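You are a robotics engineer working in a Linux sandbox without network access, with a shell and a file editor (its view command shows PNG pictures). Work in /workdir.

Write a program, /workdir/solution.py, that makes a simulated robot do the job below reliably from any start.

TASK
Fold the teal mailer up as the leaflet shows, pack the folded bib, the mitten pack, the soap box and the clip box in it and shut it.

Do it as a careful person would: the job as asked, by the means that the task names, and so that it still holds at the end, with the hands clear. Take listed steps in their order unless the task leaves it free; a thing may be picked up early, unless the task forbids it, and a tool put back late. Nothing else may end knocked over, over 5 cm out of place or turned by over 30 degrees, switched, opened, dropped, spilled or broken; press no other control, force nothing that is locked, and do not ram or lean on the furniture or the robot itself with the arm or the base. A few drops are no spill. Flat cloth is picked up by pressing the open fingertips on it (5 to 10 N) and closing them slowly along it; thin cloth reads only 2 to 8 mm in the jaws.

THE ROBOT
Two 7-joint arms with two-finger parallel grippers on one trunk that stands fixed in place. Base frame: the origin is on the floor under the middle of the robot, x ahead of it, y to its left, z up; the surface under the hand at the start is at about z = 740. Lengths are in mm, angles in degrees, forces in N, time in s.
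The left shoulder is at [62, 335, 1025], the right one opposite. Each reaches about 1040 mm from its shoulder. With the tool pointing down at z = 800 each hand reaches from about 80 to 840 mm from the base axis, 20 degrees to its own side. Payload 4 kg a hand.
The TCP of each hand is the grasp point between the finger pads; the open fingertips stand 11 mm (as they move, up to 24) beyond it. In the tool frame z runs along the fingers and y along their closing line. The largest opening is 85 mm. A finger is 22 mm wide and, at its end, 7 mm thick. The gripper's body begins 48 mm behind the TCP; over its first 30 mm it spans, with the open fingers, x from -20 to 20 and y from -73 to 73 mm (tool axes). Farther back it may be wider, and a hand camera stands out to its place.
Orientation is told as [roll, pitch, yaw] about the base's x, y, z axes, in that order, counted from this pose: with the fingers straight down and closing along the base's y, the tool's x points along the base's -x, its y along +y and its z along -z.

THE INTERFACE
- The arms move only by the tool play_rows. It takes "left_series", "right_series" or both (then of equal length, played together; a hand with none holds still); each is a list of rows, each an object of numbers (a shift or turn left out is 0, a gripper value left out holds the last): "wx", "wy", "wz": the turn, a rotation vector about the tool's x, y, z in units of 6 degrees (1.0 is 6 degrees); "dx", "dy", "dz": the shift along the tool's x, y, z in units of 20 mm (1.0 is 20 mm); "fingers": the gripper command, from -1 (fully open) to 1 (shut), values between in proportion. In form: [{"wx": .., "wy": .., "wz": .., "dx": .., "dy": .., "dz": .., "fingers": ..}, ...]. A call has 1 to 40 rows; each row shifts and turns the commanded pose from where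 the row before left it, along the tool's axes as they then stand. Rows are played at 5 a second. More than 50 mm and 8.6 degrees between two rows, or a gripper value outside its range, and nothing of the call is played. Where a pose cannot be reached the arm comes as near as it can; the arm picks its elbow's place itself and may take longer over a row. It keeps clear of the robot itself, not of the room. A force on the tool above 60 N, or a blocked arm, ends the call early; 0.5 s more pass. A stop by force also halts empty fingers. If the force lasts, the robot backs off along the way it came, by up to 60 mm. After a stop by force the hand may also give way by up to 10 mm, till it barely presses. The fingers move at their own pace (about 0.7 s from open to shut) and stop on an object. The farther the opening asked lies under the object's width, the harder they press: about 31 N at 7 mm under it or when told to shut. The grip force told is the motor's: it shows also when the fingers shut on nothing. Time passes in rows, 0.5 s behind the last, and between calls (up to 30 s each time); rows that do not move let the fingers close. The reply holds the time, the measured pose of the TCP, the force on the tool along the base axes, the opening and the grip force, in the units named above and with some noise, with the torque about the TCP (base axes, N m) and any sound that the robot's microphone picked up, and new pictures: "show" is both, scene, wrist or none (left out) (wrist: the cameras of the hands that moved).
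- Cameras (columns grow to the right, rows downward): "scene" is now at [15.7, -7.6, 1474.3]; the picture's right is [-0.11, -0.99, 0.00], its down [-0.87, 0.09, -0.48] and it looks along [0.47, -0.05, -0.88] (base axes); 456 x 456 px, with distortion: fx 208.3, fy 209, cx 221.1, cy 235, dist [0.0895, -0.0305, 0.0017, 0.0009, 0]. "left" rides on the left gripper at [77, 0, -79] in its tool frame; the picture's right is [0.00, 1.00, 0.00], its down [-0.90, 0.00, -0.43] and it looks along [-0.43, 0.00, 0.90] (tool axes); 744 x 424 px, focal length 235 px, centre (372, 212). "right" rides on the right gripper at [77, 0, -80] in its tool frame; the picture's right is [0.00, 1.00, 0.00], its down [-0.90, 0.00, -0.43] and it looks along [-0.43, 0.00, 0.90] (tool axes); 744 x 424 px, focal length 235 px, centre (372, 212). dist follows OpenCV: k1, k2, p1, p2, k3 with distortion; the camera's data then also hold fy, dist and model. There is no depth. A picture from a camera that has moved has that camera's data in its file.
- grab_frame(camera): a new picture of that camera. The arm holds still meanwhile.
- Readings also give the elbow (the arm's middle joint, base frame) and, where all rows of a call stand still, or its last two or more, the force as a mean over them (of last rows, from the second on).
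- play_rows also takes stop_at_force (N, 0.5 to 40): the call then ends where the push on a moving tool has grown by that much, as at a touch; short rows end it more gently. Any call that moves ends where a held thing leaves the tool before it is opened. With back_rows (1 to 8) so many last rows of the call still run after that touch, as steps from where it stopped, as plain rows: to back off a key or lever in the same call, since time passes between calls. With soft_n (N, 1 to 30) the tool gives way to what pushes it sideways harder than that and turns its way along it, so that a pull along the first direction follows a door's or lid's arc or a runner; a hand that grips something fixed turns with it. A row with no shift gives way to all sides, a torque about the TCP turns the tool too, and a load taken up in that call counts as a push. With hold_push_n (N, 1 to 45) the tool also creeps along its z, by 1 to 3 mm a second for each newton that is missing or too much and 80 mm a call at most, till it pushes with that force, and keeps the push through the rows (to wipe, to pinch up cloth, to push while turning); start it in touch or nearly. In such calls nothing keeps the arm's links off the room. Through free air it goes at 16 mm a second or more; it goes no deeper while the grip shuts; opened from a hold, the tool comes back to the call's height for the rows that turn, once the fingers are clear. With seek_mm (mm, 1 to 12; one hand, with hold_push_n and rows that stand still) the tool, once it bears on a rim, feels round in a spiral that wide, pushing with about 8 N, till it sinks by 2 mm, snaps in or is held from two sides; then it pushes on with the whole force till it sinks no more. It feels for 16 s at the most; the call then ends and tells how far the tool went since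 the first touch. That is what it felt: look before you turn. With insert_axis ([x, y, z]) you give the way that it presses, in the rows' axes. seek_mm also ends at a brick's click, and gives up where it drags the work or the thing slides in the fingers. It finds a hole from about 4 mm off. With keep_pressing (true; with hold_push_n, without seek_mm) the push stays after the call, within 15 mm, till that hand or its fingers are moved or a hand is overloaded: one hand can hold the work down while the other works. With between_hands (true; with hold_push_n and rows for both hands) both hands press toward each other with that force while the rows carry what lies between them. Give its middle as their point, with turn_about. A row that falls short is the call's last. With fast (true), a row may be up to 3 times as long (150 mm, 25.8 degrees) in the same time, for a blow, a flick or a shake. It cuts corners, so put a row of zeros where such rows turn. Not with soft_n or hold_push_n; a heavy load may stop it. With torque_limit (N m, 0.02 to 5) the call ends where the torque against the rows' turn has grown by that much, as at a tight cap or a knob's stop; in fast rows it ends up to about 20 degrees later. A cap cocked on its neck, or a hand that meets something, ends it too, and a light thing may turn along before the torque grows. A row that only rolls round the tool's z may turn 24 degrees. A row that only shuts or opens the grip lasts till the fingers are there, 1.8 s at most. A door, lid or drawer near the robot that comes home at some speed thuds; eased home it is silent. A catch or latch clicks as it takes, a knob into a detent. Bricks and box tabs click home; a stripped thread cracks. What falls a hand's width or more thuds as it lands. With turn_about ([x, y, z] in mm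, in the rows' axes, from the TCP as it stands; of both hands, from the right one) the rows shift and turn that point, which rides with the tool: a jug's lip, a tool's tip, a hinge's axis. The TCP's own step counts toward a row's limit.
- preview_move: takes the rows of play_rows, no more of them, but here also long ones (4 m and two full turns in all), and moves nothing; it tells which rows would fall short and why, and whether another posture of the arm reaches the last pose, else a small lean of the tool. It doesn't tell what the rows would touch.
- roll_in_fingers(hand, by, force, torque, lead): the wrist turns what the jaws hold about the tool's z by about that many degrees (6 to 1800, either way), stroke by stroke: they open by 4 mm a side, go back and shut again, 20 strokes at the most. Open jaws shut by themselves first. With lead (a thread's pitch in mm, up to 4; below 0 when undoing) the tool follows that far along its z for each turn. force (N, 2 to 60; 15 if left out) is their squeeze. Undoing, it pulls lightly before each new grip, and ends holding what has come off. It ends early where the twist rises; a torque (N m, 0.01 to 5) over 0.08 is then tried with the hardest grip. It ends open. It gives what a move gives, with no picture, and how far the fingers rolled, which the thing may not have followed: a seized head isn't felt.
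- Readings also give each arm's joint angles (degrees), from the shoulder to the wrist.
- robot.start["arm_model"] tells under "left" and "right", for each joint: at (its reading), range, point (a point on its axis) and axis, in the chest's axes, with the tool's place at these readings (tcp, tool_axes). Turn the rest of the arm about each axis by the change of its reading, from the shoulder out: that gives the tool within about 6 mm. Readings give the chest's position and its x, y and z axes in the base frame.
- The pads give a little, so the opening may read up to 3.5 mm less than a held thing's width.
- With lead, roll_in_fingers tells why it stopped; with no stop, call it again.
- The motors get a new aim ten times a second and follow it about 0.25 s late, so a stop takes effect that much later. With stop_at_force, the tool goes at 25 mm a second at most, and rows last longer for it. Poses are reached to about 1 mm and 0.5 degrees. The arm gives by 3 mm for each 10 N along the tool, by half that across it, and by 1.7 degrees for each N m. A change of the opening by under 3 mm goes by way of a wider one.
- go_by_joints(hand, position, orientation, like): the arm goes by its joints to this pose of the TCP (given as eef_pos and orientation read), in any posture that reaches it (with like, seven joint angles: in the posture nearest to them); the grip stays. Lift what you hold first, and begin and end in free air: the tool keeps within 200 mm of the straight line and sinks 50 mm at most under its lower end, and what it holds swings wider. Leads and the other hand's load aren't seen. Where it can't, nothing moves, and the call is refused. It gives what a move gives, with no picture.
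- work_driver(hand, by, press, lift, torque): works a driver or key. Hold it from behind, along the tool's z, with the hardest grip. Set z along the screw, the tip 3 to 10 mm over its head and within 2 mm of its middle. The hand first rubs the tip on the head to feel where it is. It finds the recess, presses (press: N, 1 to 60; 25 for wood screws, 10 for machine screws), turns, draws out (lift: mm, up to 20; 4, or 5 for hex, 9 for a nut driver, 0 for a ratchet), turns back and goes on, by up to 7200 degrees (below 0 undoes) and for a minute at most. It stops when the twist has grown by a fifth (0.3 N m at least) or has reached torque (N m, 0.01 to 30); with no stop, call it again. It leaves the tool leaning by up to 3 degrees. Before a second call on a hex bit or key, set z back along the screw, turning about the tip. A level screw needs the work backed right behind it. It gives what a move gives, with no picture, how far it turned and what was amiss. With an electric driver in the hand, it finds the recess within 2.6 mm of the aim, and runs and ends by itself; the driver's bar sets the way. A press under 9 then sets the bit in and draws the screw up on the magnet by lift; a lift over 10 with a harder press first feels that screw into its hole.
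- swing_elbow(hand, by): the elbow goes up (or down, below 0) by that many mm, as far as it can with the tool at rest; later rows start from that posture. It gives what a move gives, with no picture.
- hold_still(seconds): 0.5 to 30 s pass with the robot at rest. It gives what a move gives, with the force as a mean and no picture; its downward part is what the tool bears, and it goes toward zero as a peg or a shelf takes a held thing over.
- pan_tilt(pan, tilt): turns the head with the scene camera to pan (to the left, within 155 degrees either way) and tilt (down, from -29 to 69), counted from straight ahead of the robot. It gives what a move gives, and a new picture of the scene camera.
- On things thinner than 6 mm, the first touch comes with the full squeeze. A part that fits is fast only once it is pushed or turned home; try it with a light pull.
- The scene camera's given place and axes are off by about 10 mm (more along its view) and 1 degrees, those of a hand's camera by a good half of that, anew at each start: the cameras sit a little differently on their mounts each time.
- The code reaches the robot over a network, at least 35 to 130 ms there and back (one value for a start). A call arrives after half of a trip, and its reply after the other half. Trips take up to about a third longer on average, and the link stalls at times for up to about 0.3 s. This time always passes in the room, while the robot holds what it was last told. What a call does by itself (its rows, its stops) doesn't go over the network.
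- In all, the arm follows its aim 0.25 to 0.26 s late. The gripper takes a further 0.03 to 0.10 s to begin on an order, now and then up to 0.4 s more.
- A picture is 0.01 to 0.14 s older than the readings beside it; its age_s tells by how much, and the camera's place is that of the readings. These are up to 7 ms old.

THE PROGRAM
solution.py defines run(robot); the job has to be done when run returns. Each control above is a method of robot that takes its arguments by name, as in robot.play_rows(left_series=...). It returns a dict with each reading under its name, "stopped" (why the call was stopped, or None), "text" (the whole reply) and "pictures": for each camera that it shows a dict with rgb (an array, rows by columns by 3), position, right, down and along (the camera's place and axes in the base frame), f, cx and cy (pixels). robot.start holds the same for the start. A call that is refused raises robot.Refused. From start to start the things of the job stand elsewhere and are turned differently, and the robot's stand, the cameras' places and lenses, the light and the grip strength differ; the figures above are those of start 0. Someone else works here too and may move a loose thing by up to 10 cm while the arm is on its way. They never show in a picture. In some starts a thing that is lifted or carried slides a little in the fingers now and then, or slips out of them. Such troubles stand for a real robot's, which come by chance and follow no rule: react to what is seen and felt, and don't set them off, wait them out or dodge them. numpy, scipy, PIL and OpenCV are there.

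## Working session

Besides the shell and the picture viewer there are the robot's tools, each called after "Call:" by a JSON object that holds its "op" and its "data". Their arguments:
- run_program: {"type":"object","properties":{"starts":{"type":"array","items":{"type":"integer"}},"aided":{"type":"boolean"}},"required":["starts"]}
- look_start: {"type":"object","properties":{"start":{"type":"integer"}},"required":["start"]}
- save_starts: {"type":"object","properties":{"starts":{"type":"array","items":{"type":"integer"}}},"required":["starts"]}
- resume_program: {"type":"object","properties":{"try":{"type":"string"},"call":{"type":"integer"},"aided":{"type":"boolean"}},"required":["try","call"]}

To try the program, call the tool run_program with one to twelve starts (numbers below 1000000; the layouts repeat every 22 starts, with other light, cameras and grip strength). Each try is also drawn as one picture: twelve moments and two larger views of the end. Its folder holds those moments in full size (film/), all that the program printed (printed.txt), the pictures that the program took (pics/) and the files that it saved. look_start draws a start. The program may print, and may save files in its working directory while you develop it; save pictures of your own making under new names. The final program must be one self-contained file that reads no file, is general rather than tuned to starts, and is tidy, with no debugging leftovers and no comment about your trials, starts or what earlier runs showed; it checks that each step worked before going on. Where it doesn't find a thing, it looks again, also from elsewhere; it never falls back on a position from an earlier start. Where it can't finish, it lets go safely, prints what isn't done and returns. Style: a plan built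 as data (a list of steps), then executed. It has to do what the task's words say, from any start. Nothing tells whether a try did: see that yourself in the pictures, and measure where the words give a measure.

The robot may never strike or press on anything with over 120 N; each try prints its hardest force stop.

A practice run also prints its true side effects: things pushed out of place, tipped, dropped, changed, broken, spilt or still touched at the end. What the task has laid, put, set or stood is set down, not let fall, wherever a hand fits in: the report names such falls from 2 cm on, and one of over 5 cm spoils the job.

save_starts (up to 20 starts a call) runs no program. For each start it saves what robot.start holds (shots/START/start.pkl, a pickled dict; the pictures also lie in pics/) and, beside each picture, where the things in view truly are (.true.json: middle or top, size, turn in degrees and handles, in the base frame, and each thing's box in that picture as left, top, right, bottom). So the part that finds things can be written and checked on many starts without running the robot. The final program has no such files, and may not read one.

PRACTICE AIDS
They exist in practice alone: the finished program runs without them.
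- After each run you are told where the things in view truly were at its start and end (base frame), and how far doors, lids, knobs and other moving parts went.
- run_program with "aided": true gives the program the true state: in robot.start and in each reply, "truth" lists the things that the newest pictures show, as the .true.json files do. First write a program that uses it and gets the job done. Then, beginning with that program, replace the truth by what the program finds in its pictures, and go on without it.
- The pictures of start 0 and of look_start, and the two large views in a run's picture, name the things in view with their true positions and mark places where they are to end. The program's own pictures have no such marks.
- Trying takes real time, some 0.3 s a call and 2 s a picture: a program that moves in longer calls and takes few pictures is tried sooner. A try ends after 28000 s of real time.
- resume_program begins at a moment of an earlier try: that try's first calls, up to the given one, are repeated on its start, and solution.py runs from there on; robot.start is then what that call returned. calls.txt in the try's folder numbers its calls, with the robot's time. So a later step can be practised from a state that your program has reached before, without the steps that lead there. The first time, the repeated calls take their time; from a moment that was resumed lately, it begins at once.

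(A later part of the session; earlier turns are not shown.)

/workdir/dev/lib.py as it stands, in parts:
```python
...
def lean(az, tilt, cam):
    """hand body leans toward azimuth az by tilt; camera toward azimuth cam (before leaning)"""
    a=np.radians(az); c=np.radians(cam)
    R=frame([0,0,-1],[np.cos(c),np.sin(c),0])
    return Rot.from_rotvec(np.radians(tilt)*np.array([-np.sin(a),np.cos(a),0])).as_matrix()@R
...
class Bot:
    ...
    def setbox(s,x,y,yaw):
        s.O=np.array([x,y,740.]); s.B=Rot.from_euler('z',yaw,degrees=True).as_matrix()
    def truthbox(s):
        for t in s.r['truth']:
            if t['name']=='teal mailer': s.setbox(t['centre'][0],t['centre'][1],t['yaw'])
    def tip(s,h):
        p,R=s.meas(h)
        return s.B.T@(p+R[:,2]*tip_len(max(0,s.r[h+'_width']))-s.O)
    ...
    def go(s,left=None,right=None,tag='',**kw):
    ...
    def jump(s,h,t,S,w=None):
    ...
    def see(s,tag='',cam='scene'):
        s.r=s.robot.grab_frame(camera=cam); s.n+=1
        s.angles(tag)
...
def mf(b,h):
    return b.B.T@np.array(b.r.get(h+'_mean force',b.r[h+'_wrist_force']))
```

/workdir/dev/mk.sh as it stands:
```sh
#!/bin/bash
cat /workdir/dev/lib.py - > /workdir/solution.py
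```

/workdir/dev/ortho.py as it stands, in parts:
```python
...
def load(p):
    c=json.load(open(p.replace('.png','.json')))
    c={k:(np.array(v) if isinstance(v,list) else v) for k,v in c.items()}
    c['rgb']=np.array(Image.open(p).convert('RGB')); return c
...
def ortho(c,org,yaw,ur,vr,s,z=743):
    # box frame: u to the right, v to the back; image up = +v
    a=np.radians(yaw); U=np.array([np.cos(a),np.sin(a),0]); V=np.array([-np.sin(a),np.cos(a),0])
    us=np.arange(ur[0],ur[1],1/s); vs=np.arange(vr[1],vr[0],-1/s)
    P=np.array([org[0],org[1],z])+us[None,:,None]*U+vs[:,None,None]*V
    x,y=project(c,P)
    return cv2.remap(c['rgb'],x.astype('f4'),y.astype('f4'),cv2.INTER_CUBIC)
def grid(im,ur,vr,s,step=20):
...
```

Call:
{"op": "run_program", "data": {"starts": [20], "aided": true}}

```text
start 20: the program ran to its end; ended at 37 s after 26 calls; force stops 0; side effects: gift mailer is still touched; picture: runs/013_start20/film.png
truly, at the start (base frame, mm): teal mailer middle [562.0, -1.0, 741.0], turned -89.0 degrees; folded bib middle [711.0, 230.0, 748.0], turned -142.0 degrees; teal mailer inside top [566.0, -1.0, 743.0], turned -89.0 degrees; mitten pack middle [543.0, 352.0, 748.0], turned -77.0 degrees; soap box middle [512.0, -411.0, 749.0], turned 149.0 degrees; clip box middle [699.0, -221.0, 748.0], turned 49.0 degrees; teal mailer right inner wall middle [567.0, -205.0, 741.0], turned to 0.0 degrees (shut 90.0, open 0.0); teal mailer right wall top middle [566.0, -171.0, 741.0], turned to 0.0 degrees (shut 90.0, open 0.0); teal mailer right front ear middle [474.0, -130.0, 741.0], turned to -0.0 degrees (shut 90.0, open 0.0); teal mailer right outer wall middle [565.0, -136.0, 741.0], turned to -0.0 degrees (shut 90.0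, open 0.0); teal mailer left front ear middle [468.0, 124.0, 741.0], turned to -0.0 degrees (shut 90.0, open 0.0); teal mailer left wall top middle [557.0, 169.0, 741.0], turned to 0.0 degrees (shut 90.0, open 0.0); teal mailer left outer wall middle [558.0, 134.0, 741.0], turned to -0.0 degrees (shut 90.0, open 0.0); teal mailer left inner wall middle [556.0, 203.0, 741.0], turned to 0.0 degrees (shut 90.0, open 0.0); teal mailer right back ear middle [656.0, -125.0, 741.0], turned to 0.0 degrees (shut 90.0, open 0.0); teal mailer front wall middle [470.0, -3.0, 741.0], turned to 0.0 degrees (shut 90.0, open 0.0)
truly, at the end (base frame, mm): teal mailer middle [574.0, -10.0, 741.0], turned -84.0 degrees; folded bib middle [711.0, 230.0, 748.0], turned -142.0 degrees; teal mailer inside top [578.0, -9.0, 743.0], turned -84.0 degrees; mitten pack middle [543.0, 352.0, 748.0], turned -77.0 degrees; soap box middle [512.0, -411.0, 749.0], turned 149.0 degrees; clip box middle [699.0, -221.0, 748.0], turned 49.0 degrees; teal mailer front wall middle [482.0, -19.0, 743.0], turned to 2.5 degrees (shut 90.0, open 0.0); teal mailer back wall middle [665.0, 0.0, 742.0], turned to 0.1 degrees (shut 90.0, open 0.0); teal mailer left outer wall middle [560.0, 124.0, 742.0], turned to 0.4 degrees (shut 90.0, open 0.0); teal mailer left back ear middle [651.0, 126.0, 742.0], turned to 0.0 degrees (shut 90.0, open 0.0); teal mailer right front ear middle [496.0, -145.0, 743.0], turned to 0.0 degrees (shut 90.0, open 0.0); teal mailer left wall top middle [556.0, 159.0, 742.0], turned to -0.0 degrees (shut 90.0, open 0.0); teal mailer left front ear middle [470.0, 107.0, 743.0], turned to 0.0 degrees (shut 90.0, open 0.0); teal mailer left inner wall middle [553.0, 193.0, 742.0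], turned to -0.0 degrees (shut 90.0, open 0.0); teal mailer lid middle [755.0, 9.0, 742.0], turned to -0.1 degrees (shut 90.0, open 0.0); teal mailer right outer wall middle [587.0, -144.0, 742.0], turned to 0.4 degrees (shut 90.0, open 0.0)
truly, parts that move: teal mailer right inner wall turns from 90 (shut) to 0 (open) degrees: 0 at the start, 0 to 0 on the way, 0 at the end; teal mailer right wall top turns from 90 (shut) to 0 (open) degrees: 0 at the start, 0 to 0 on the way, 0 at the end; teal mailer right front ear turns from 90 (shut) to 0 (open) degrees: -0 at the start, -0 to -0 on the way, 0 at the end; teal mailer right outer wall turns from 90 (shut) to 0 (open) degrees: -0 at the start, -0 to 0.4 on the way, 0.4 at the end; teal mailer left front ear turns from 90 (shut) to 0 (open) degrees: -0 at the start, -0 to -0 on the way, 0 at the end; teal mailer left wall top turns from 90 (shut) to 0 (open) degrees: 0 at the start, 0 to 0 on the way, -0 at the end; teal mailer left outer wall turns from 90 (shut) to 0 (open) degrees: -0 at the start, -0 to 0.4 on the way, 0.4 at the end; teal mailer left inner wall turns from 90 (shut) to 0 (open) degrees: 0 at the start, 0 to 0 on the way, -0 at the end
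    8  563,-5,741 y-88 t0 
10  r tip[  24.9 -133.9   -0.3] e[-0.2 -5.7  1.2] 0.6 F[ 1.4 -9.4  6.2] w0.2 oF[-9.2  0.9 23.1]  
11  r tip[  25.4 -123.6   25.1] e[ 0.4 -0.6  0.1] 0.0 F[ 0.3 -0.1 -0.2] w0.2 oF[-7.5  1.5 24.3]  
    12  566,-7,741 y-87 t0 
    13  566,-7,741 y-87 t0 
15  r tip[  25.3 -134.7   -0.3] e[ 0.2 -8.3  1.2] 1.0 F[  0.4 -13.6   7.4] w0.2 oF[-6.9  3.3 23.5]  
16  r tip[  25.2 -120.6   25.4] e[0.2 0.4 0.4] 0.0 F[0.1 1.1 1.1] w0.2 oF[-6.3  4.  23.7]  
    17  569,-8,741 y-86 t0 
    18  569,-8,741 y-86 t0 
20  r tip[  25.7 -134.2   -0.2] e[ 0.6 -7.8  1.3] 1.0 F[ -0.6 -14.8   6.8] w0.2 oF[-5.7  4.1 24.2]  
21  r tip[  28.6 -126.5   21.5] e[ 3.4 -8.  -3.5] 1.4 F[  3.9 -13.2  -0.6] w0.2 oF[-5.6  6.1 25.4]  
    22  572,-10,741 y-84 t0 FW=18
23  r tip[  25.7 -112.1   27.2] e[ 0.7 -0.1  0.2] 0.1 F[ 0.   0.4 -0.4] w0.2 oF[-3.   5.3 25.8]  
    24  574,-10,741 y-84 t0 FW=2
25  r tip[  25.9 -107.7   25.3] e[0.9 0.3 1.3] 0.2 F[ 0.2 -0.4  0.1] w0.2 oF[-5.   5.7 25. ]  
    26 tilted 574,-10,741 y-84 t0 FW=2
```

```bash
cd /workdir
python3 -c "
import sys; sys.path.insert(0,'dev')
from ortho import *
c=load('shots/20/pics/000_left.png')
ur=(-500,500); vr=(300,1100)
Image.fromarray(grid(ortho(c,(0,0),-90,ur,vr,1,740),ur,vr,1,50)).save('pics/a.png')
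for h in ('left','right'):
  c=load(f'shots/20/pics/000_{h}.png')
  im=ortho(c,(0,0),-90,ur,vr,1,740).astype(float).mean(2)
  for u in (-300,-200,0,200,300): 
    col=im[:,u+497:u+503].mean(1); g=col[600:795]-col[602:797]; print(h,u,1100-601-np.argmax(g))
"
```

```text
left -300 422
left -200 425
left 0 424
left 200 422
left 300 421
right -300 424
right -200 424
right 0 422
right 200 422
right 300 421
```

```bash
cd /workdir && cat >> dev/lib.py <<'EOF'
def hold(b,h,u,v,n=25,z=14):
    b.go(**{h:[((u,v,z),)]})
    b.go(**{h:[((u,v,-10),None,None,2)]},stop_at_force=6)
    ax=b.cmd[h][1].T@np.array([0,0,-1.])
    b.go(**{h:[(None,)]*6},hold_push_n=n,keep_pressing=True,insert_axis=[float(a) for a in ax])
def up(b,h,z):
    t=b.tip(h); b.go(**{h:[((t[0],t[1],z),)]})
EOF
dev/mk.sh <<'EOF'
def run(robot):
    b=Bot(robot); b.truthbox(); b.log=False
    b.jump('left',(0,40,120),lean(180,0,90),80)
    b.go(left=[((0,40,8),)])
    b.go(left=[((0,40,-10),None,None,2)],stop_at_force=6)
    b.go(left=[(None,)]*3,hold_push_n=12,keep_pressing=True)
    z=b.tip('left')[2]
    b.setbox(496,0,-90); b.log=True
    b.go(left=[((0,40,z),lean(180,0,90),None,6)],hold_push_n=12); b.see('dragged'); b.truthbox()
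    b.log=False
    up(b,'left',20); hold(b,'left',-10,92,20,z=10)
    b.jump('right',(30,-150,60),lean(-90,30,90),0)
    b.log=True
    b.go(right=[((30,-150,-20),),((30,-128,-20),None,None,5)])
    for a in (10,20,30,38):
        A=np.radians(a); e=np.array([30,60.5-183*np.cos(A),183*np.sin(A)])
        b.go(right=[(e+[0,-2,-20],None,None,6),(None,),(None,)]); b.see(a)
    b.go(right=[((30,-110,45),None,None,8),((30,-150,30),None,None,8)]); b.see('free')
    b.log=False
    up(b,'left',40); b.see('left up'); b.go(left=[((-10,-10,60),)]); hold(b,'left',-10,-10,20); b.see('held')
EOF
```

```text
(no output)
```

Call:
{"op": "run_program", "data": {"starts": [20], "aided": true}}

```text
start 20: the program crashed; ended at 20 s after 7 calls; force stops 0; side effects: gift mailer is still touched; picture: runs/014_start20/film.png
truly, at the start (base frame, mm): teal mailer middle [562.0, -1.0, 741.0], turned -89.0 degrees; folded bib middle [711.0, 230.0, 748.0], turned -142.0 degrees; teal mailer inside top [566.0, -1.0, 743.0], turned -89.0 degrees; mitten pack middle [543.0, 352.0, 748.0], turned -77.0 degrees; soap box middle [512.0, -411.0, 749.0], turned 149.0 degrees; clip box middle [699.0, -221.0, 748.0], turned 49.0 degrees; teal mailer right inner wall middle [567.0, -205.0, 741.0], turned to 0.0 degrees (shut 90.0, open 0.0); teal mailer right wall top middle [566.0, -171.0, 741.0], turned to 0.0 degrees (shut 90.0, open 0.0); teal mailer right front ear middle [474.0, -130.0, 741.0], turned to -0.0 degrees (shut 90.0, open 0.0); teal mailer right outer wall middle [565.0, -136.0, 741.0], turned to -0.0 degrees (shut 90.0, open 0.0); teal mailer left front ear middle [468.0, 124.0, 741.0], turned to -0.0 degrees (shut 90.0, open 0.0); teal mailer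 left wall top middle [557.0, 169.0, 741.0], turned to 0.0 degrees (shut 90.0, open 0.0); teal mailer left outer wall middle [558.0, 134.0, 741.0], turned to -0.0 degrees (shut 90.0, open 0.0); teal mailer left inner wall middle [556.0, 203.0, 741.0], turned to 0.0 degrees (shut 90.0, open 0.0); teal mailer right back ear middle [656.0, -125.0, 741.0], turned to 0.0 degrees (shut 90.0, open 0.0); teal mailer front wall middle [470.0, -3.0, 741.0], turned to 0.0 degrees (shut 90.0, open 0.0)
truly, at the end (base frame, mm): teal mailer middle [504.0, 1.0, 741.0], turned -90.0 degrees; folded bib middle [711.0, 230.0, 748.0], turned -142.0 degrees; teal mailer inside top [508.0, 1.0, 743.0], turned -90.0 degrees; mitten pack middle [543.0, 352.0, 748.0], turned -77.0 degrees; soap box middle [512.0, -411.0, 749.0], turned 149.0 degrees; clip box middle [699.0, -221.0, 748.0], turned 49.0 degrees; teal mailer back wall middle [596.0, 2.0, 742.0], turned to 0.0 degrees (shut 90.0, open 0.0); teal mailer front wall middle [412.0, 1.0, 742.0], turned to 0.1 degrees (shut 90.0, open 0.0); teal mailer right back ear middle [595.0, -125.0, 742.0], turned to 0.0 degrees (shut 90.0, open 0.0); teal mailer right outer wall middle [505.0, -134.0, 742.0], turned to 0.0 degrees (shut 90.0, open 0.0); teal mailer left back ear middle [594.0, 129.0, 742.0], turned to 0.0 degrees (shut 90.0, open 0.0); teal mailer left outer wall middle [503.0, 136.0, 742.0], turned to 0.1 degrees (shut 90.0, open 0.0); teal mailer lid middle [686.0, 3.0, 742.0], turned to -0.0 degrees (shut 90.0, open 0.0); teal mailer right wall top middle [505.0, -168.0, 742.0], turned to -0.0 degrees (shut 90.0, open 0.0); teal mailer left wall top middle [503.0, 171.0, 742.0], turned to -0.0 degrees (shut 90.0, open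 0.0); teal mailer right front ear middle [414.0, -126.0, 742.0], turned to 0.0 degrees (shut 90.0, open 0.0)
truly, parts that move: teal mailer right inner wall turns from 90 (shut) to 0 (open) degrees: 0 at the start, 0 to 0 on the way, 0 at the end; teal mailer right wall top turns from 90 (shut) to 0 (open) degrees: 0 at the start, 0 to 0 on the way, -0 at the end; teal mailer right front ear turns from 90 (shut) to 0 (open) degrees: -0 at the start, -0 to -0 on the way, 0 at the end; teal mailer right outer wall turns from 90 (shut) to 0 (open) degrees: -0 at the start, -0 to -0 on the way, 0 at the end; teal mailer left front ear turns from 90 (shut) to 0 (open) degrees: -0 at the start, -0 to -0 on the way, -0 at the end; teal mailer left wall top turns from 90 (shut) to 0 (open) degrees: 0 at the start, 0 to 0 on the way, -0 at the end; teal mailer left outer wall turns from 90 (shut) to 0 (open) degrees: -0 at the start, -0 to 0.1 on the way, 0.1 at the end; teal mailer left inner wall turns from 90 (shut) to 0 (open) degrees: 0 at the start, 0 to 0 on the way, 0 at the end
6  l tip[-0.4 42.7 -3.9] e[-0.4  2.7 -7.3] 0.1 F[ 0.2  3.1 10.3] w83.1 oF[ 0.6 -0.  -0.4]  
    7 dragged 504,1,741 y-90 t0 
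Traceback (most recent call last):
  File "solution.py", line 162, in run
    up(b,'left',20); hold(b,'left',-10,92,20,z=10)
    ~~^^^^^^^^^^^^^
  File "solution.py", line 151, in up
    t=b.tip(h); b.go(**{h:[((t[0],t[1],z),)]})
  File "solution.py", line 71, in tip
    p,R=s.meas(h)
        ~~~~~~^^^
  File "solution.py", line 64, in meas
    return np.array(r[h+'_eef_pos'], float), Rot.from_euler('xyz', r[h+'_orientation'], degrees=True).as_matrix() @ R0
                    ~^^^^^^^^^^^^^^
KeyError: 'left_eef_pos'
```

```bash
cd /workdir && python3 - <<'EOF'
s=open('dev/lib.py').read()
s=s.replace("s.r=s.robot.grab_frame(camera=cam); s.n+=1","s.r={**s.r,**s.robot.grab_frame(camera=cam)}; s.n+=1")
open('dev/lib.py','w').write(s)
t=open('solution.py').read()
t=t[t.index('def run(robot)'):]
t=t.replace("hold_push_n=12); b.see('dragged')","hold_push_n=12,show='wrist'); b.see('dragged')")
t=t.replace("    b.go(left=[(None,)]*3,hold_push_n=12,keep_pressing=True)","    b.log=True; b.go(left=[(None,)]*3,hold_push_n=12,keep_pressing=True,show='wrist')")
open('solution.py','w').write(s+t)
EOF
```

```text
(no output)
```

Call:
{"op": "run_program", "data": {"starts": [20], "aided": true}}

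```text
start 20: the program ran to its end; ended at 65 s after 31 calls; force stops 0; side effects: gift mailer is still touched; picture: runs/015_start20/film.png
truly, at the start (base frame, mm): teal mailer middle [562.0, -1.0, 741.0], turned -89.0 degrees; folded bib middle [711.0, 230.0, 748.0], turned -142.0 degrees; teal mailer inside top [566.0, -1.0, 743.0], turned -89.0 degrees; mitten pack middle [543.0, 352.0, 748.0], turned -77.0 degrees; soap box middle [512.0, -411.0, 749.0], turned 149.0 degrees; clip box middle [699.0, -221.0, 748.0], turned 49.0 degrees; teal mailer right inner wall middle [567.0, -205.0, 741.0], turned to 0.0 degrees (shut 90.0, open 0.0); teal mailer right wall top middle [566.0, -171.0, 741.0], turned to 0.0 degrees (shut 90.0, open 0.0); teal mailer right front ear middle [474.0, -130.0, 741.0], turned to -0.0 degrees (shut 90.0, open 0.0); teal mailer right outer wall middle [565.0, -136.0, 741.0], turned to -0.0 degrees (shut 90.0, open 0.0); teal mailer left front ear middle [468.0, 124.0, 741.0], turned to -0.0 degrees (shut 90.0, open 0.0); teal mailer left wall top middle [557.0, 169.0, 741.0], turned to 0.0 degrees (shut 90.0, open 0.0); teal mailer left outer wall middle [558.0, 134.0, 741.0], turned to -0.0 degrees (shut 90.0, open 0.0); teal mailer left inner wall middle [556.0, 203.0, 741.0], turned to 0.0 degrees (shut 90.0, open 0.0); teal mailer right back ear middle [656.0, -125.0, 741.0], turned to 0.0 degrees (shut 90.0, open 0.0); teal mailer front wall middle [470.0, -3.0, 741.0], turned to 0.0 degrees (shut 90.0, open 0.0)
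truly, at the end (base frame, mm): teal mailer middle [508.0, -2.0, 741.0], turned -89.0 degrees; folded bib middle [711.0, 230.0, 748.0], turned -142.0 degrees; teal mailer inside top [512.0, -2.0, 743.0], turned -89.0 degrees; mitten pack middle [543.0, 352.0, 748.0], turned -77.0 degrees; soap box middle [512.0, -411.0, 749.0], turned 149.0 degrees; clip box middle [699.0, -221.0, 748.0], turned 49.0 degrees; teal mailer front wall middle [416.0, -3.0, 742.0], turned to 1.2 degrees (shut 90.0, open 0.0); teal mailer back wall middle [600.0, -1.0, 747.0], turned to 10.6 degrees (shut 90.0, open 0.0); teal mailer left outer wall middle [507.0, 133.0, 742.0], turned to 0.7 degrees (shut 90.0, open 0.0); teal mailer right front ear middle [419.0, -130.0, 742.0], turned to 0.0 degrees (shut 90.0, open 0.0); teal mailer left front ear middle [416.0, 124.0, 742.0], turned to 0.0 degrees (shut 90.0, open 0.0); teal mailer right outer wall middle [509.0, -137.0, 742.0], turned to 0.7 degrees (shut 90.0, open 0.0); teal mailer left back ear middle [597.0, 125.0, 747.0], turned to 0.4 degrees (shut 90.0, open 0.0); teal mailer left wall top middle [506.0, 168.0, 742.0], turned to -0.0 degrees (shut 90.0, open 0.0); teal mailer right back ear middle [599.0, -128.0, 747.0], turned to 0.1 degrees (shut 90.0, open 0.0); teal mailer right wall top middle [510.0, -172.0, 742.0], turned to -0.0 degrees (shut 90.0, open 0.0)
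truly, parts that move: teal mailer right inner wall turns from 90 (shut) to 0 (open) degrees: 0 at the start, 0 to 0 on the way, 0 at the end; teal mailer right wall top turns from 90 (shut) to 0 (open) degrees: 0 at the start, 0 to 0 on the way, -0 at the end; teal mailer right front ear turns from 90 (shut) to 0 (open) degrees: -0 at the start, -0 to -0 on the way, 0 at the end; teal mailer right outer wall turns from 90 (shut) to 0 (open) degrees: -0 at the start, -0 to 1.6 on the way, 0.7 at the end; teal mailer left front ear turns from 90 (shut) to 0 (open) degrees: -0 at the start, -0 to -0 on the way, 0 at the end; teal mailer left wall top turns from 90 (shut) to 0 (open) degrees: 0 at the start, 0 to 0 on the way, -0 at the end; teal mailer left outer wall turns from 90 (shut) to 0 (open) degrees: -0 at the start, -0 to 1.7 on the way, 0.7 at the end; teal mailer left inner wall turns from 90 (shut) to 0 (open) degrees: 0 at the start, 0 to 0 on the way, 0 at the end
5  l tip[ 0.4 41.2  2.4] e[ 0.2  0.1 -0.1] 0.3 F[-1.8 -1.9 12.1] w79.8 oF[ 0.4  0.1 -0.5]  
6  l tip[ 0.4 43.9 -1. ] e[ 0.3  3.8 -4.2] 0.7 F[-0.1  2.4  9.2] w82.2 oF[ 0.2 -0.6  1. ]  
    7 dragged 507,-2,741 y-90 t0 
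14  r tip[  29.3 -127.7  -19.9] e[-0.6  0.3  0.1] 0.4 F[ 0.2 -0.1 -0.4] w0.0 oF[-0.4 -3.3 18.5]  
15  r tip[  29.2 -125.1   11.1] e[-0.6 -3.3 -0.5] 0.6 F[ 0.4 -5.8 -0.6] w0.0 oF[-0.4 -2.9 18.8]  
    16 10 508,-2,749 y-90 t7 BW=7 FW=2 LOW=1
17  r tip[  28.7 -115.4   43.2] e[-1.1 -1.8  0.6] 0.5 F[ 0.5 -4.  -0.4] w0.0 oF[-1.3 -2.9 19.4]  
    18 20 511,-2,759 y-90 t17 BW=17 FW=5 LOW=1
19  r tip[  29.1 -101.    72.3] e[-0.7 -0.9  0.8] 0.6 F[ 0.1 -2.1 -0.4] w0.0 oF[-1.1 -1.8 20.2]  
    20 30 515,-2,770 y-90 t27 BW=27 FW=5 LOW=1
21  r tip[ 28.6 -85.   93.3] e[-1.2  0.7  0.7] 0.5 F[ 0.4 -3.2  0.3] w0.0 oF[-0.6 -2.1 19.8]  
    22 38 520,-2,777 y-89 t36 BW=36 FW=5 LOW=1
23  r tip[  28.7 -148.7   30. ] e[-1.2  1.3  0. ] 0.4 F[-0.  -0.2  0.1] w0.0 oF[-0.1 -1.6 18.8]  
    24 free 510,-2,754 y-89 t12 BW=12 FW=1 LOW=2 ROW=2
    26 left up 509,-2,754 y-90 t12 BW=12 FW=1 LOW=1 ROW=1
    31 held 508,-2,741 y-89 t0 BW=11 FW=1 LOW=1 ROW=1
```

```bash
cd /workdir && python3 - <<'EOF'
s=open('dev/lib.py').read()
s=s.replace("    def truthbox(s):\n","    def truthbox(s):\n        if not any(t['name']=='teal mailer' for t in s.r.get('truth',[])): s.see()\n")
open('dev/lib.py','w').write(s)
EOF
dev/mk.sh <<'EOF'
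def run(robot):
    b=Bot(robot); b.truthbox(); b.log=False
    up(b,'left',60)
    b.jump('left',(-40,25,80),lean(180,25,-30),0)
    hold(b,'left',-40,25,20)
    b.see('held'); b.truthbox()
    b.go(right=[((50,-150,40),lean(-70,35,60))])
    b.go(right=[((50,-150,-20),),((50,-128,-20),None,None,5)])
    b.go(right=[((50,-110,5),None,None,5),((50,-95,25),None,None,5)])
    b.see('ramp')
    for v,z in ((-85,38),(-70,42),(-55,44),(-42,42),(-32,37),(-24,30)):
        b.log=True
        b.go(right=[((50,v,z),None,None,5),(None,),(None,),(None,)]); print(mf(b,'right')); b.see(tag='held')
        b.log=False
        b.go(right=[((50,v-40,z-5),None,None,8),(None,),(None,)]); b.see(tag='free')
    robot.hold_still(seconds=25); b.see(tag='later')
    b.go(right=[((50,v,z),None,None,5)]); robot.hold_still(seconds=20); b.see('held long')
    b.go(right=[((50,v-40,z-5),None,None,8),(None,),(None,)]); b.see(tag='free')
    robot.hold_still(seconds=25); b.see(tag='later')
EOF
```

```text
(no output)
```

Call:
{"op": "resume_program", "data": {"try": "015_start20", "call": 30, "aided": true}}

```text
start 20: the program ran to its end; ended at 198 s after 44 calls; force stops 0; side effects: gift mailer is still touched; picture: runs/016_start20/film.png
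truly, at the start (base frame, mm): teal mailer middle [562.0, -1.0, 741.0], turned -89.0 degrees; folded bib middle [711.0, 230.0, 748.0], turned -142.0 degrees; teal mailer inside top [566.0, -1.0, 743.0], turned -89.0 degrees; mitten pack middle [543.0, 352.0, 748.0], turned -77.0 degrees; soap box middle [512.0, -411.0, 749.0], turned 149.0 degrees; clip box middle [699.0, -221.0, 748.0], turned 49.0 degrees; teal mailer right inner wall middle [567.0, -205.0, 741.0], turned to 0.0 degrees (shut 90.0, open 0.0); teal mailer right wall top middle [566.0, -171.0, 741.0], turned to 0.0 degrees (shut 90.0, open 0.0); teal mailer right front ear middle [474.0, -130.0, 741.0], turned to -0.0 degrees (shut 90.0, open 0.0); teal mailer right outer wall middle [565.0, -136.0, 741.0], turned to -0.0 degrees (shut 90.0, open 0.0); teal mailer left front ear middle [468.0, 124.0, 741.0], turned to -0.0 degrees (shut 90.0, open 0.0); teal mailer left wall top middle [557.0, 169.0, 741.0], turned to 0.0 degrees (shut 90.0, open 0.0); teal mailer left outer wall middle [558.0, 134.0, 741.0], turned to -0.0 degrees (shut 90.0, open 0.0); teal mailer left inner wall middle [556.0, 203.0, 741.0], turned to 0.0 degrees (shut 90.0, open 0.0); teal mailer right back ear middle [656.0, -125.0, 741.0], turned to 0.0 degrees (shut 90.0, open 0.0); teal mailer front wall middle [470.0, -3.0, 741.0], turned to 0.0 degrees (shut 90.0, open 0.0)
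truly, at the end (base frame, mm): teal mailer middle [513.0, -3.0, 741.0], turned -86.0 degrees; folded bib middle [711.0, 230.0, 748.0], turned -142.0 degrees; teal mailer inside top [517.0, -3.0, 743.0], turned -86.0 degrees; mitten pack middle [543.0, 352.0, 748.0], turned -77.0 degrees; soap box middle [512.0, -411.0, 749.0], turned 149.0 degrees; clip box middle [699.0, -221.0, 748.0], turned 49.0 degrees; teal mailer front wall middle [424.0, -8.0, 755.0], turned to 24.6 degrees (shut 90.0, open 0.0); teal mailer back wall middle [604.0, 3.0, 748.0], turned to 11.4 degrees (shut 90.0, open 0.0); teal mailer right front ear middle [433.0, -135.0, 754.0], turned to 0.0 degrees (shut 90.0, open 0.0); teal mailer left outer wall middle [505.0, 132.0, 742.0], turned to 0.5 degrees (shut 90.0, open 0.0); teal mailer left back ear middle [595.0, 129.0, 747.0], turned to 0.1 degrees (shut 90.0, open 0.0); teal mailer left wall top middle [502.0, 167.0, 742.0], turned to -0.0 degrees (shut 90.0, open 0.0); teal mailer right outer wall middle [521.0, -137.0, 742.0], turned to 0.3 degrees (shut 90.0, open 0.0); teal mailer left front ear middle [417.0, 119.0, 754.0], turned to -0.0 degrees (shut 90.0, open 0.0); teal mailer left inner wall middle [500.0, 201.0, 742.0], turned to -0.0 degrees (shut 90.0, open 0.0); teal mailer right wall top middle [523.0, -172.0, 742.0], turned to -0.0 degrees (shut 90.0, open 0.0)
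truly, parts that move: teal mailer right inner wall turns from 90 (shut) to 0 (open) degrees: 0 at the start, 0 to 0 on the way, 0 at the end; teal mailer right wall top turns from 90 (shut) to 0 (open) degrees: 0 at the start, 0 to 0 on the way, -0 at the end; teal mailer right front ear turns from 90 (shut) to 0 (open) degrees: -0 at the start, -0 to -0 on the way, 0 at the end; teal mailer right outer wall turns from 90 (shut) to 0 (open) degrees: -0 at the start, -0 to 1.5 on the way, 0.3 at the end; teal mailer left front ear turns from 90 (shut) to 0 (open) degrees: -0 at the start, -0 to -0 on the way, -0 at the end; teal mailer left wall top turns from 90 (shut) to 0 (open) degrees: 0 at the start, 0 to 0 on the way, -0 at the end; teal mailer left outer wall turns from 90 (shut) to 0 (open) degrees: -0 at the start, -0 to 1.5 on the way, 0.5 at the end; teal mailer left inner wall turns from 90 (shut) to 0 (open) degrees: 0 at the start, 0 to 0 on the way, -0 at the end
    7 held 503,0,741 y-90 t0 BW=11 FW=1 L=-1
    11 ramp 514,-2,742 y-87 t0 BW=12 FW=43
12  r tip[ 49.9 -85.7  37. ] e[-0.1 -0.7 -1. ] 0.3 F[-0.2 -1.6 -3.7] w0.0 oF[-2.4  2.4 20.5]  
[-0.1  -2.27 -3.56]
    13 held 514,-2,743 y-87 t2 BW=12 FW=54
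    15 free 514,-2,741 y-87 t0 BW=12 FW=25
16  r tip[ 49.  -70.8  41.7] e[-0.9 -0.8 -0.3] 0.3 F[-0.3  0.1  0.1] w0.0 oF[-1.4  2.3 20.9]  
[ 0.26 -0.   -0.17]
    17 held 514,-2,741 y-87 t0 BW=12 FW=25
    19 free 514,-2,741 y-87 t0 BW=12 FW=25
20  r tip[ 48.6 -56.1  43.9] e[-1.3 -1.1 -0.1] 0.3 F[ 0.1 -0.6 -0.2] w0.0 oF[-2.4  1.7 19.9]  
[-0.17  0.29 -0.18]
    21 held 514,-2,741 y-87 t0 BW=12 FW=25
    23 free 514,-2,741 y-87 t0 BW=12 FW=25
24  r tip[ 48.7 -43.2  42.1] e[-1.2 -1.2  0.1] 0.3 F[-0.3  0.6 -0.3] w0.0 oF[-1.2  2.2 19.8]  
[0.34 0.21 0.07]
    25 held 514,-2,741 y-87 t0 BW=11 FW=25
    27 free 514,-2,741 y-87 t0 BW=11 FW=25
28  r tip[ 48.7 -34.2  36.8] e[-1.2 -2.2 -0.2] 0.3 F[-0.3  0.  -0.3] w0.0 oF[-1.8  2.3 20.5]  
[ 0.01 -0.09  0.08]
    29 held 514,-2,741 y-87 t0 BW=11 FW=25
    31 free 514,-2,741 y-87 t0 BW=11 FW=25
32  r tip[ 48.6 -25.9  29.1] e[-1.3 -1.9 -0.9] 0.3 F[ 0.6 -0.2  0.4] w0.0 oF[-1.7  2.4 19.7]  
[-0.18  0.03  0.18]
    33 held 514,-2,741 y-87 t0 BW=11 FW=25
    35 free 513,-2,741 y-87 t0 BW=11 FW=25
    36 later 513,-2,741 y-87 t0 BW=11 FW=25
    38 held long 513,-3,741 y-86 t0 BW=11 FW=25
    40 free 513,-3,741 y-86 t0 BW=11 FW=25
    41 later 513,-3,741 y-86 t0 BW=11 FW=25
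```

```bash
cd /workdir && cat >> dev/lib.py <<'EOF'
def front_path(u,R,a0,a1,r=46,step=6,half=11):
    """tip waypoints pushing the front wall from a0 to a1"""
    z=R[:,2]; al=np.arctan2(z[1],-z[2]); out=[]
    n=np.array([0,np.cos(al),np.sin(al)])
    cs=[sx*11*R[:,0]+sy*7.5*R[:,1] for sx in(-1,1) for sy in(-1,1)]
    for a in np.linspace(a0,a1,int(abs(a1-a0)/step)+2):
        A=np.radians(a); e=np.array([0,-np.cos(A),np.sin(A)]); N=np.array([0,np.sin(A),np.cos(A)])
        H=np.array([u,-60.5,1.35])-1.35*N
        if A<np.pi/2-al: p=H+62*e+(62-r)*np.array([0,np.sin(al),-np.cos(al)])-n*max(c@n for c in cs)
        else: p=H+r*e-max(cs,key=lambda c:c@N)*[0,1,1]
        out.append((p,R,None,8))
    return out
EOF
dev/mk.sh <<'EOF'
def run(robot):
    b=Bot(robot); b.truthbox(); b.log=False
    up(b,'left',60)
    b.jump('left',(-40,35,80),lean(170,25,-20),0)
    hold(b,'left',-40,35,25)
    b.see('held'); b.truthbox()
    R=lean(-80,35,10)
    b.go(right=[((50,-150,40),R)])
    b.go(right=[((50,-150,-20),)]+front_path(50,R,-3,0))
    a0=0
    for a,wait in ((70,0),(90,0),(90,15),(110,0),(110,0),(130,0),(145,0),(160,0)):
        b.go(right=front_path(50,R,a0,a)+[(None,)]*3); F=mf(b,'right')
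        if wait: robot.hold_still(seconds=wait)
        b.see(f'held {a} {np.round(F,1)}')
        a0=a*0.6-12
        b.go(right=front_path(50,R,a,a0)); b.see(tag='free'); b.truthbox()
    robot.hold_still(seconds=25); b.see(tag='later')
EOF
```

```text
(no output)
```

Call:
{"op": "resume_program", "data": {"try": "015_start20", "call": 30, "aided": true}}

```text
start 20: the program ran to its end; ended at 185 s after 44 calls; force stops 1, the hardest at 60 N; side effects: gift mailer is still touched; picture: runs/017_start20/film.png
truly, at the start (base frame, mm): teal mailer middle [562.0, -1.0, 741.0], turned -89.0 degrees; folded bib middle [711.0, 230.0, 748.0], turned -142.0 degrees; teal mailer inside top [566.0, -1.0, 743.0], turned -89.0 degrees; mitten pack middle [543.0, 352.0, 748.0], turned -77.0 degrees; soap box middle [512.0, -411.0, 749.0], turned 149.0 degrees; clip box middle [699.0, -221.0, 748.0], turned 49.0 degrees; teal mailer right inner wall middle [567.0, -205.0, 741.0], turned to 0.0 degrees (shut 90.0, open 0.0); teal mailer right wall top middle [566.0, -171.0, 741.0], turned to 0.0 degrees (shut 90.0, open 0.0); teal mailer right front ear middle [474.0, -130.0, 741.0], turned to -0.0 degrees (shut 90.0, open 0.0); teal mailer right outer wall middle [565.0, -136.0, 741.0], turned to -0.0 degrees (shut 90.0, open 0.0); teal mailer left front ear middle [468.0, 124.0, 741.0], turned to -0.0 degrees (shut 90.0, open 0.0); teal mailer left wall top middle [557.0, 169.0, 741.0], turned to 0.0 degrees (shut 90.0, open 0.0); teal mailer left outer wall middle [558.0, 134.0, 741.0], turned to -0.0 degrees (shut 90.0, open 0.0); teal mailer left inner wall middle [556.0, 203.0, 741.0], turned to 0.0 degrees (shut 90.0, open 0.0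); teal mailer right back ear middle [656.0, -125.0, 741.0], turned to 0.0 degrees (shut 90.0, open 0.0); teal mailer front wall middle [470.0, -3.0, 741.0], turned to 0.0 degrees (shut 90.0, open 0.0)
truly, at the end (base frame, mm): teal mailer middle [515.0, -5.0, 741.0], turned -84.0 degrees; folded bib middle [711.0, 230.0, 748.0], turned -142.0 degrees; teal mailer inside top [519.0, -5.0, 743.0], turned -84.0 degrees; mitten pack middle [543.0, 352.0, 748.0], turned -77.0 degrees; teal mailer back wall middle [606.0, 5.0, 748.0], turned to 11.3 degrees (shut 90.0, open 0.0); teal mailer front wall middle [424.0, -15.0, 746.0], turned to 8.2 degrees (shut 90.0, open 0.0); teal mailer right front ear middle [439.0, -141.0, 746.0], turned to -0.0 degrees (shut 90.0, open 0.0); teal mailer left back ear middle [591.0, 131.0, 747.0], turned to 0.1 degrees (shut 90.0, open 0.0); teal mailer left outer wall middle [500.0, 129.0, 742.0], turned to 0.5 degrees (shut 90.0, open 0.0); teal mailer left wall top middle [496.0, 164.0, 742.0], turned to -0.1 degrees (shut 90.0, open 0.0); teal mailer right outer wall middle [530.0, -139.0, 742.0], turned to 0.2 degrees (shut 90.0, open 0.0); teal mailer lid middle [694.0, 15.0, 765.0], turned to -0.7 degrees (shut 90.0, open 0.0); teal mailer left front ear middle [411.0, 111.0, 746.0], turned to -0.1 degrees (shut 90.0, open 0.0); teal mailer left lid wing middle [682.0, 129.0, 765.0], turned to 0.1 degrees (shut 90.0, open 0.0); teal mailer right wall top middle [534.0, -174.0, 742.0], turned to -0.0 degrees (shut 90.0, open 0.0); teal mailer left inner wall middle [493.0, 198.0, 742.0], turned to -0.0 degrees (shut 90.0, open 0.0)
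truly, parts that move: teal mailer right inner wall turns from 90 (shut) to 0 (open) degrees: 0 at the start, 0 to 0 on the way, -0 at the end; teal mailer right wall top turns from 90 (shut) to 0 (open) degrees: 0 at the start, 0 to 0 on the way, -0 at the end; teal mailer right front ear turns from 90 (shut) to 0 (open) degrees: -0 at the start, -0 to -0 on the way, -0 at the end; teal mailer right outer wall turns from 90 (shut) to 0 (open) degrees: -0 at the start, -0 to 1.9 on the way, 0.2 at the end; teal mailer left front ear turns from 90 (shut) to 0 (open) degrees: -0 at the start, -0.1 to -0 on the way, -0.1 at the end; teal mailer left wall top turns from 90 (shut) to 0 (open) degrees: 0 at the start, -0.1 to 0 on the way, -0.1 at the end; teal mailer left outer wall turns from 90 (shut) to 0 (open) degrees: -0 at the start, -0 to 2.7 on the way, 0.5 at the end; teal mailer left inner wall turns from 90 (shut) to 0 (open) degrees: 0 at the start, 0 to 0 on the way, -0 at the end
    7 held 504,0,741 y-90 t0 BW=11 FW=1 L=-1
    11 held 70 [ 2.9 -5.2 -1. ] 518,-6,755 y-84 t13 BW=14 FW=27 LOW=3 ROW=2
    13 free 515,-5,741 y-84 t0 BW=11 FW=9 L=-1
    15 held 90 [-0.1  0.1  0. ] 515,-5,741 y-84 t0 BW=11 FW=8 L=-1
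    17 free 515,-5,741 y-84 t0 BW=11 FW=8 L=-1
    19 held 90 [ 0.   0.1 -0. ] 515,-5,741 y-84 t0 BW=11 FW=8 L=-1
    21 free 515,-5,741 y-84 t0 BW=11 FW=8 L=-1
    23 held 110 [-0.1  0.1  0. ] 515,-5,741 y-84 t0 BW=11 FW=8 L=-1
    25 free 515,-5,741 y-84 t0 BW=11 FW=8 L=-1
    27 held 110 [-0.   0.1  0.1] 515,-5,741 y-84 t0 BW=11 FW=8 L=-1
    29 free 515,-5,741 y-84 t0 BW=11 FW=8 L=-1
    31 held 130 [-0.1 -0.2  0.1] 515,-5,741 y-84 t0 BW=11 FW=8 L=-1
    33 free 515,-5,741 y-84 t0 BW=11 FW=8 L=-1
    35 held 145 [-0.1  0.1  0.1] 515,-5,741 y-84 t0 BW=11 FW=8 L=-1
    37 free 515,-5,741 y-84 t0 BW=11 FW=8 L=-1
    39 held 160 [ 0.  -0.1  0. ] 515,-5,741 y-84 t0 BW=11 FW=8 L=-1
    41 free 515,-5,741 y-84 t0 BW=11 FW=8 L=-1
    42 later 515,-5,741 y-84 t0 BW=11 FW=8 L=-1
```

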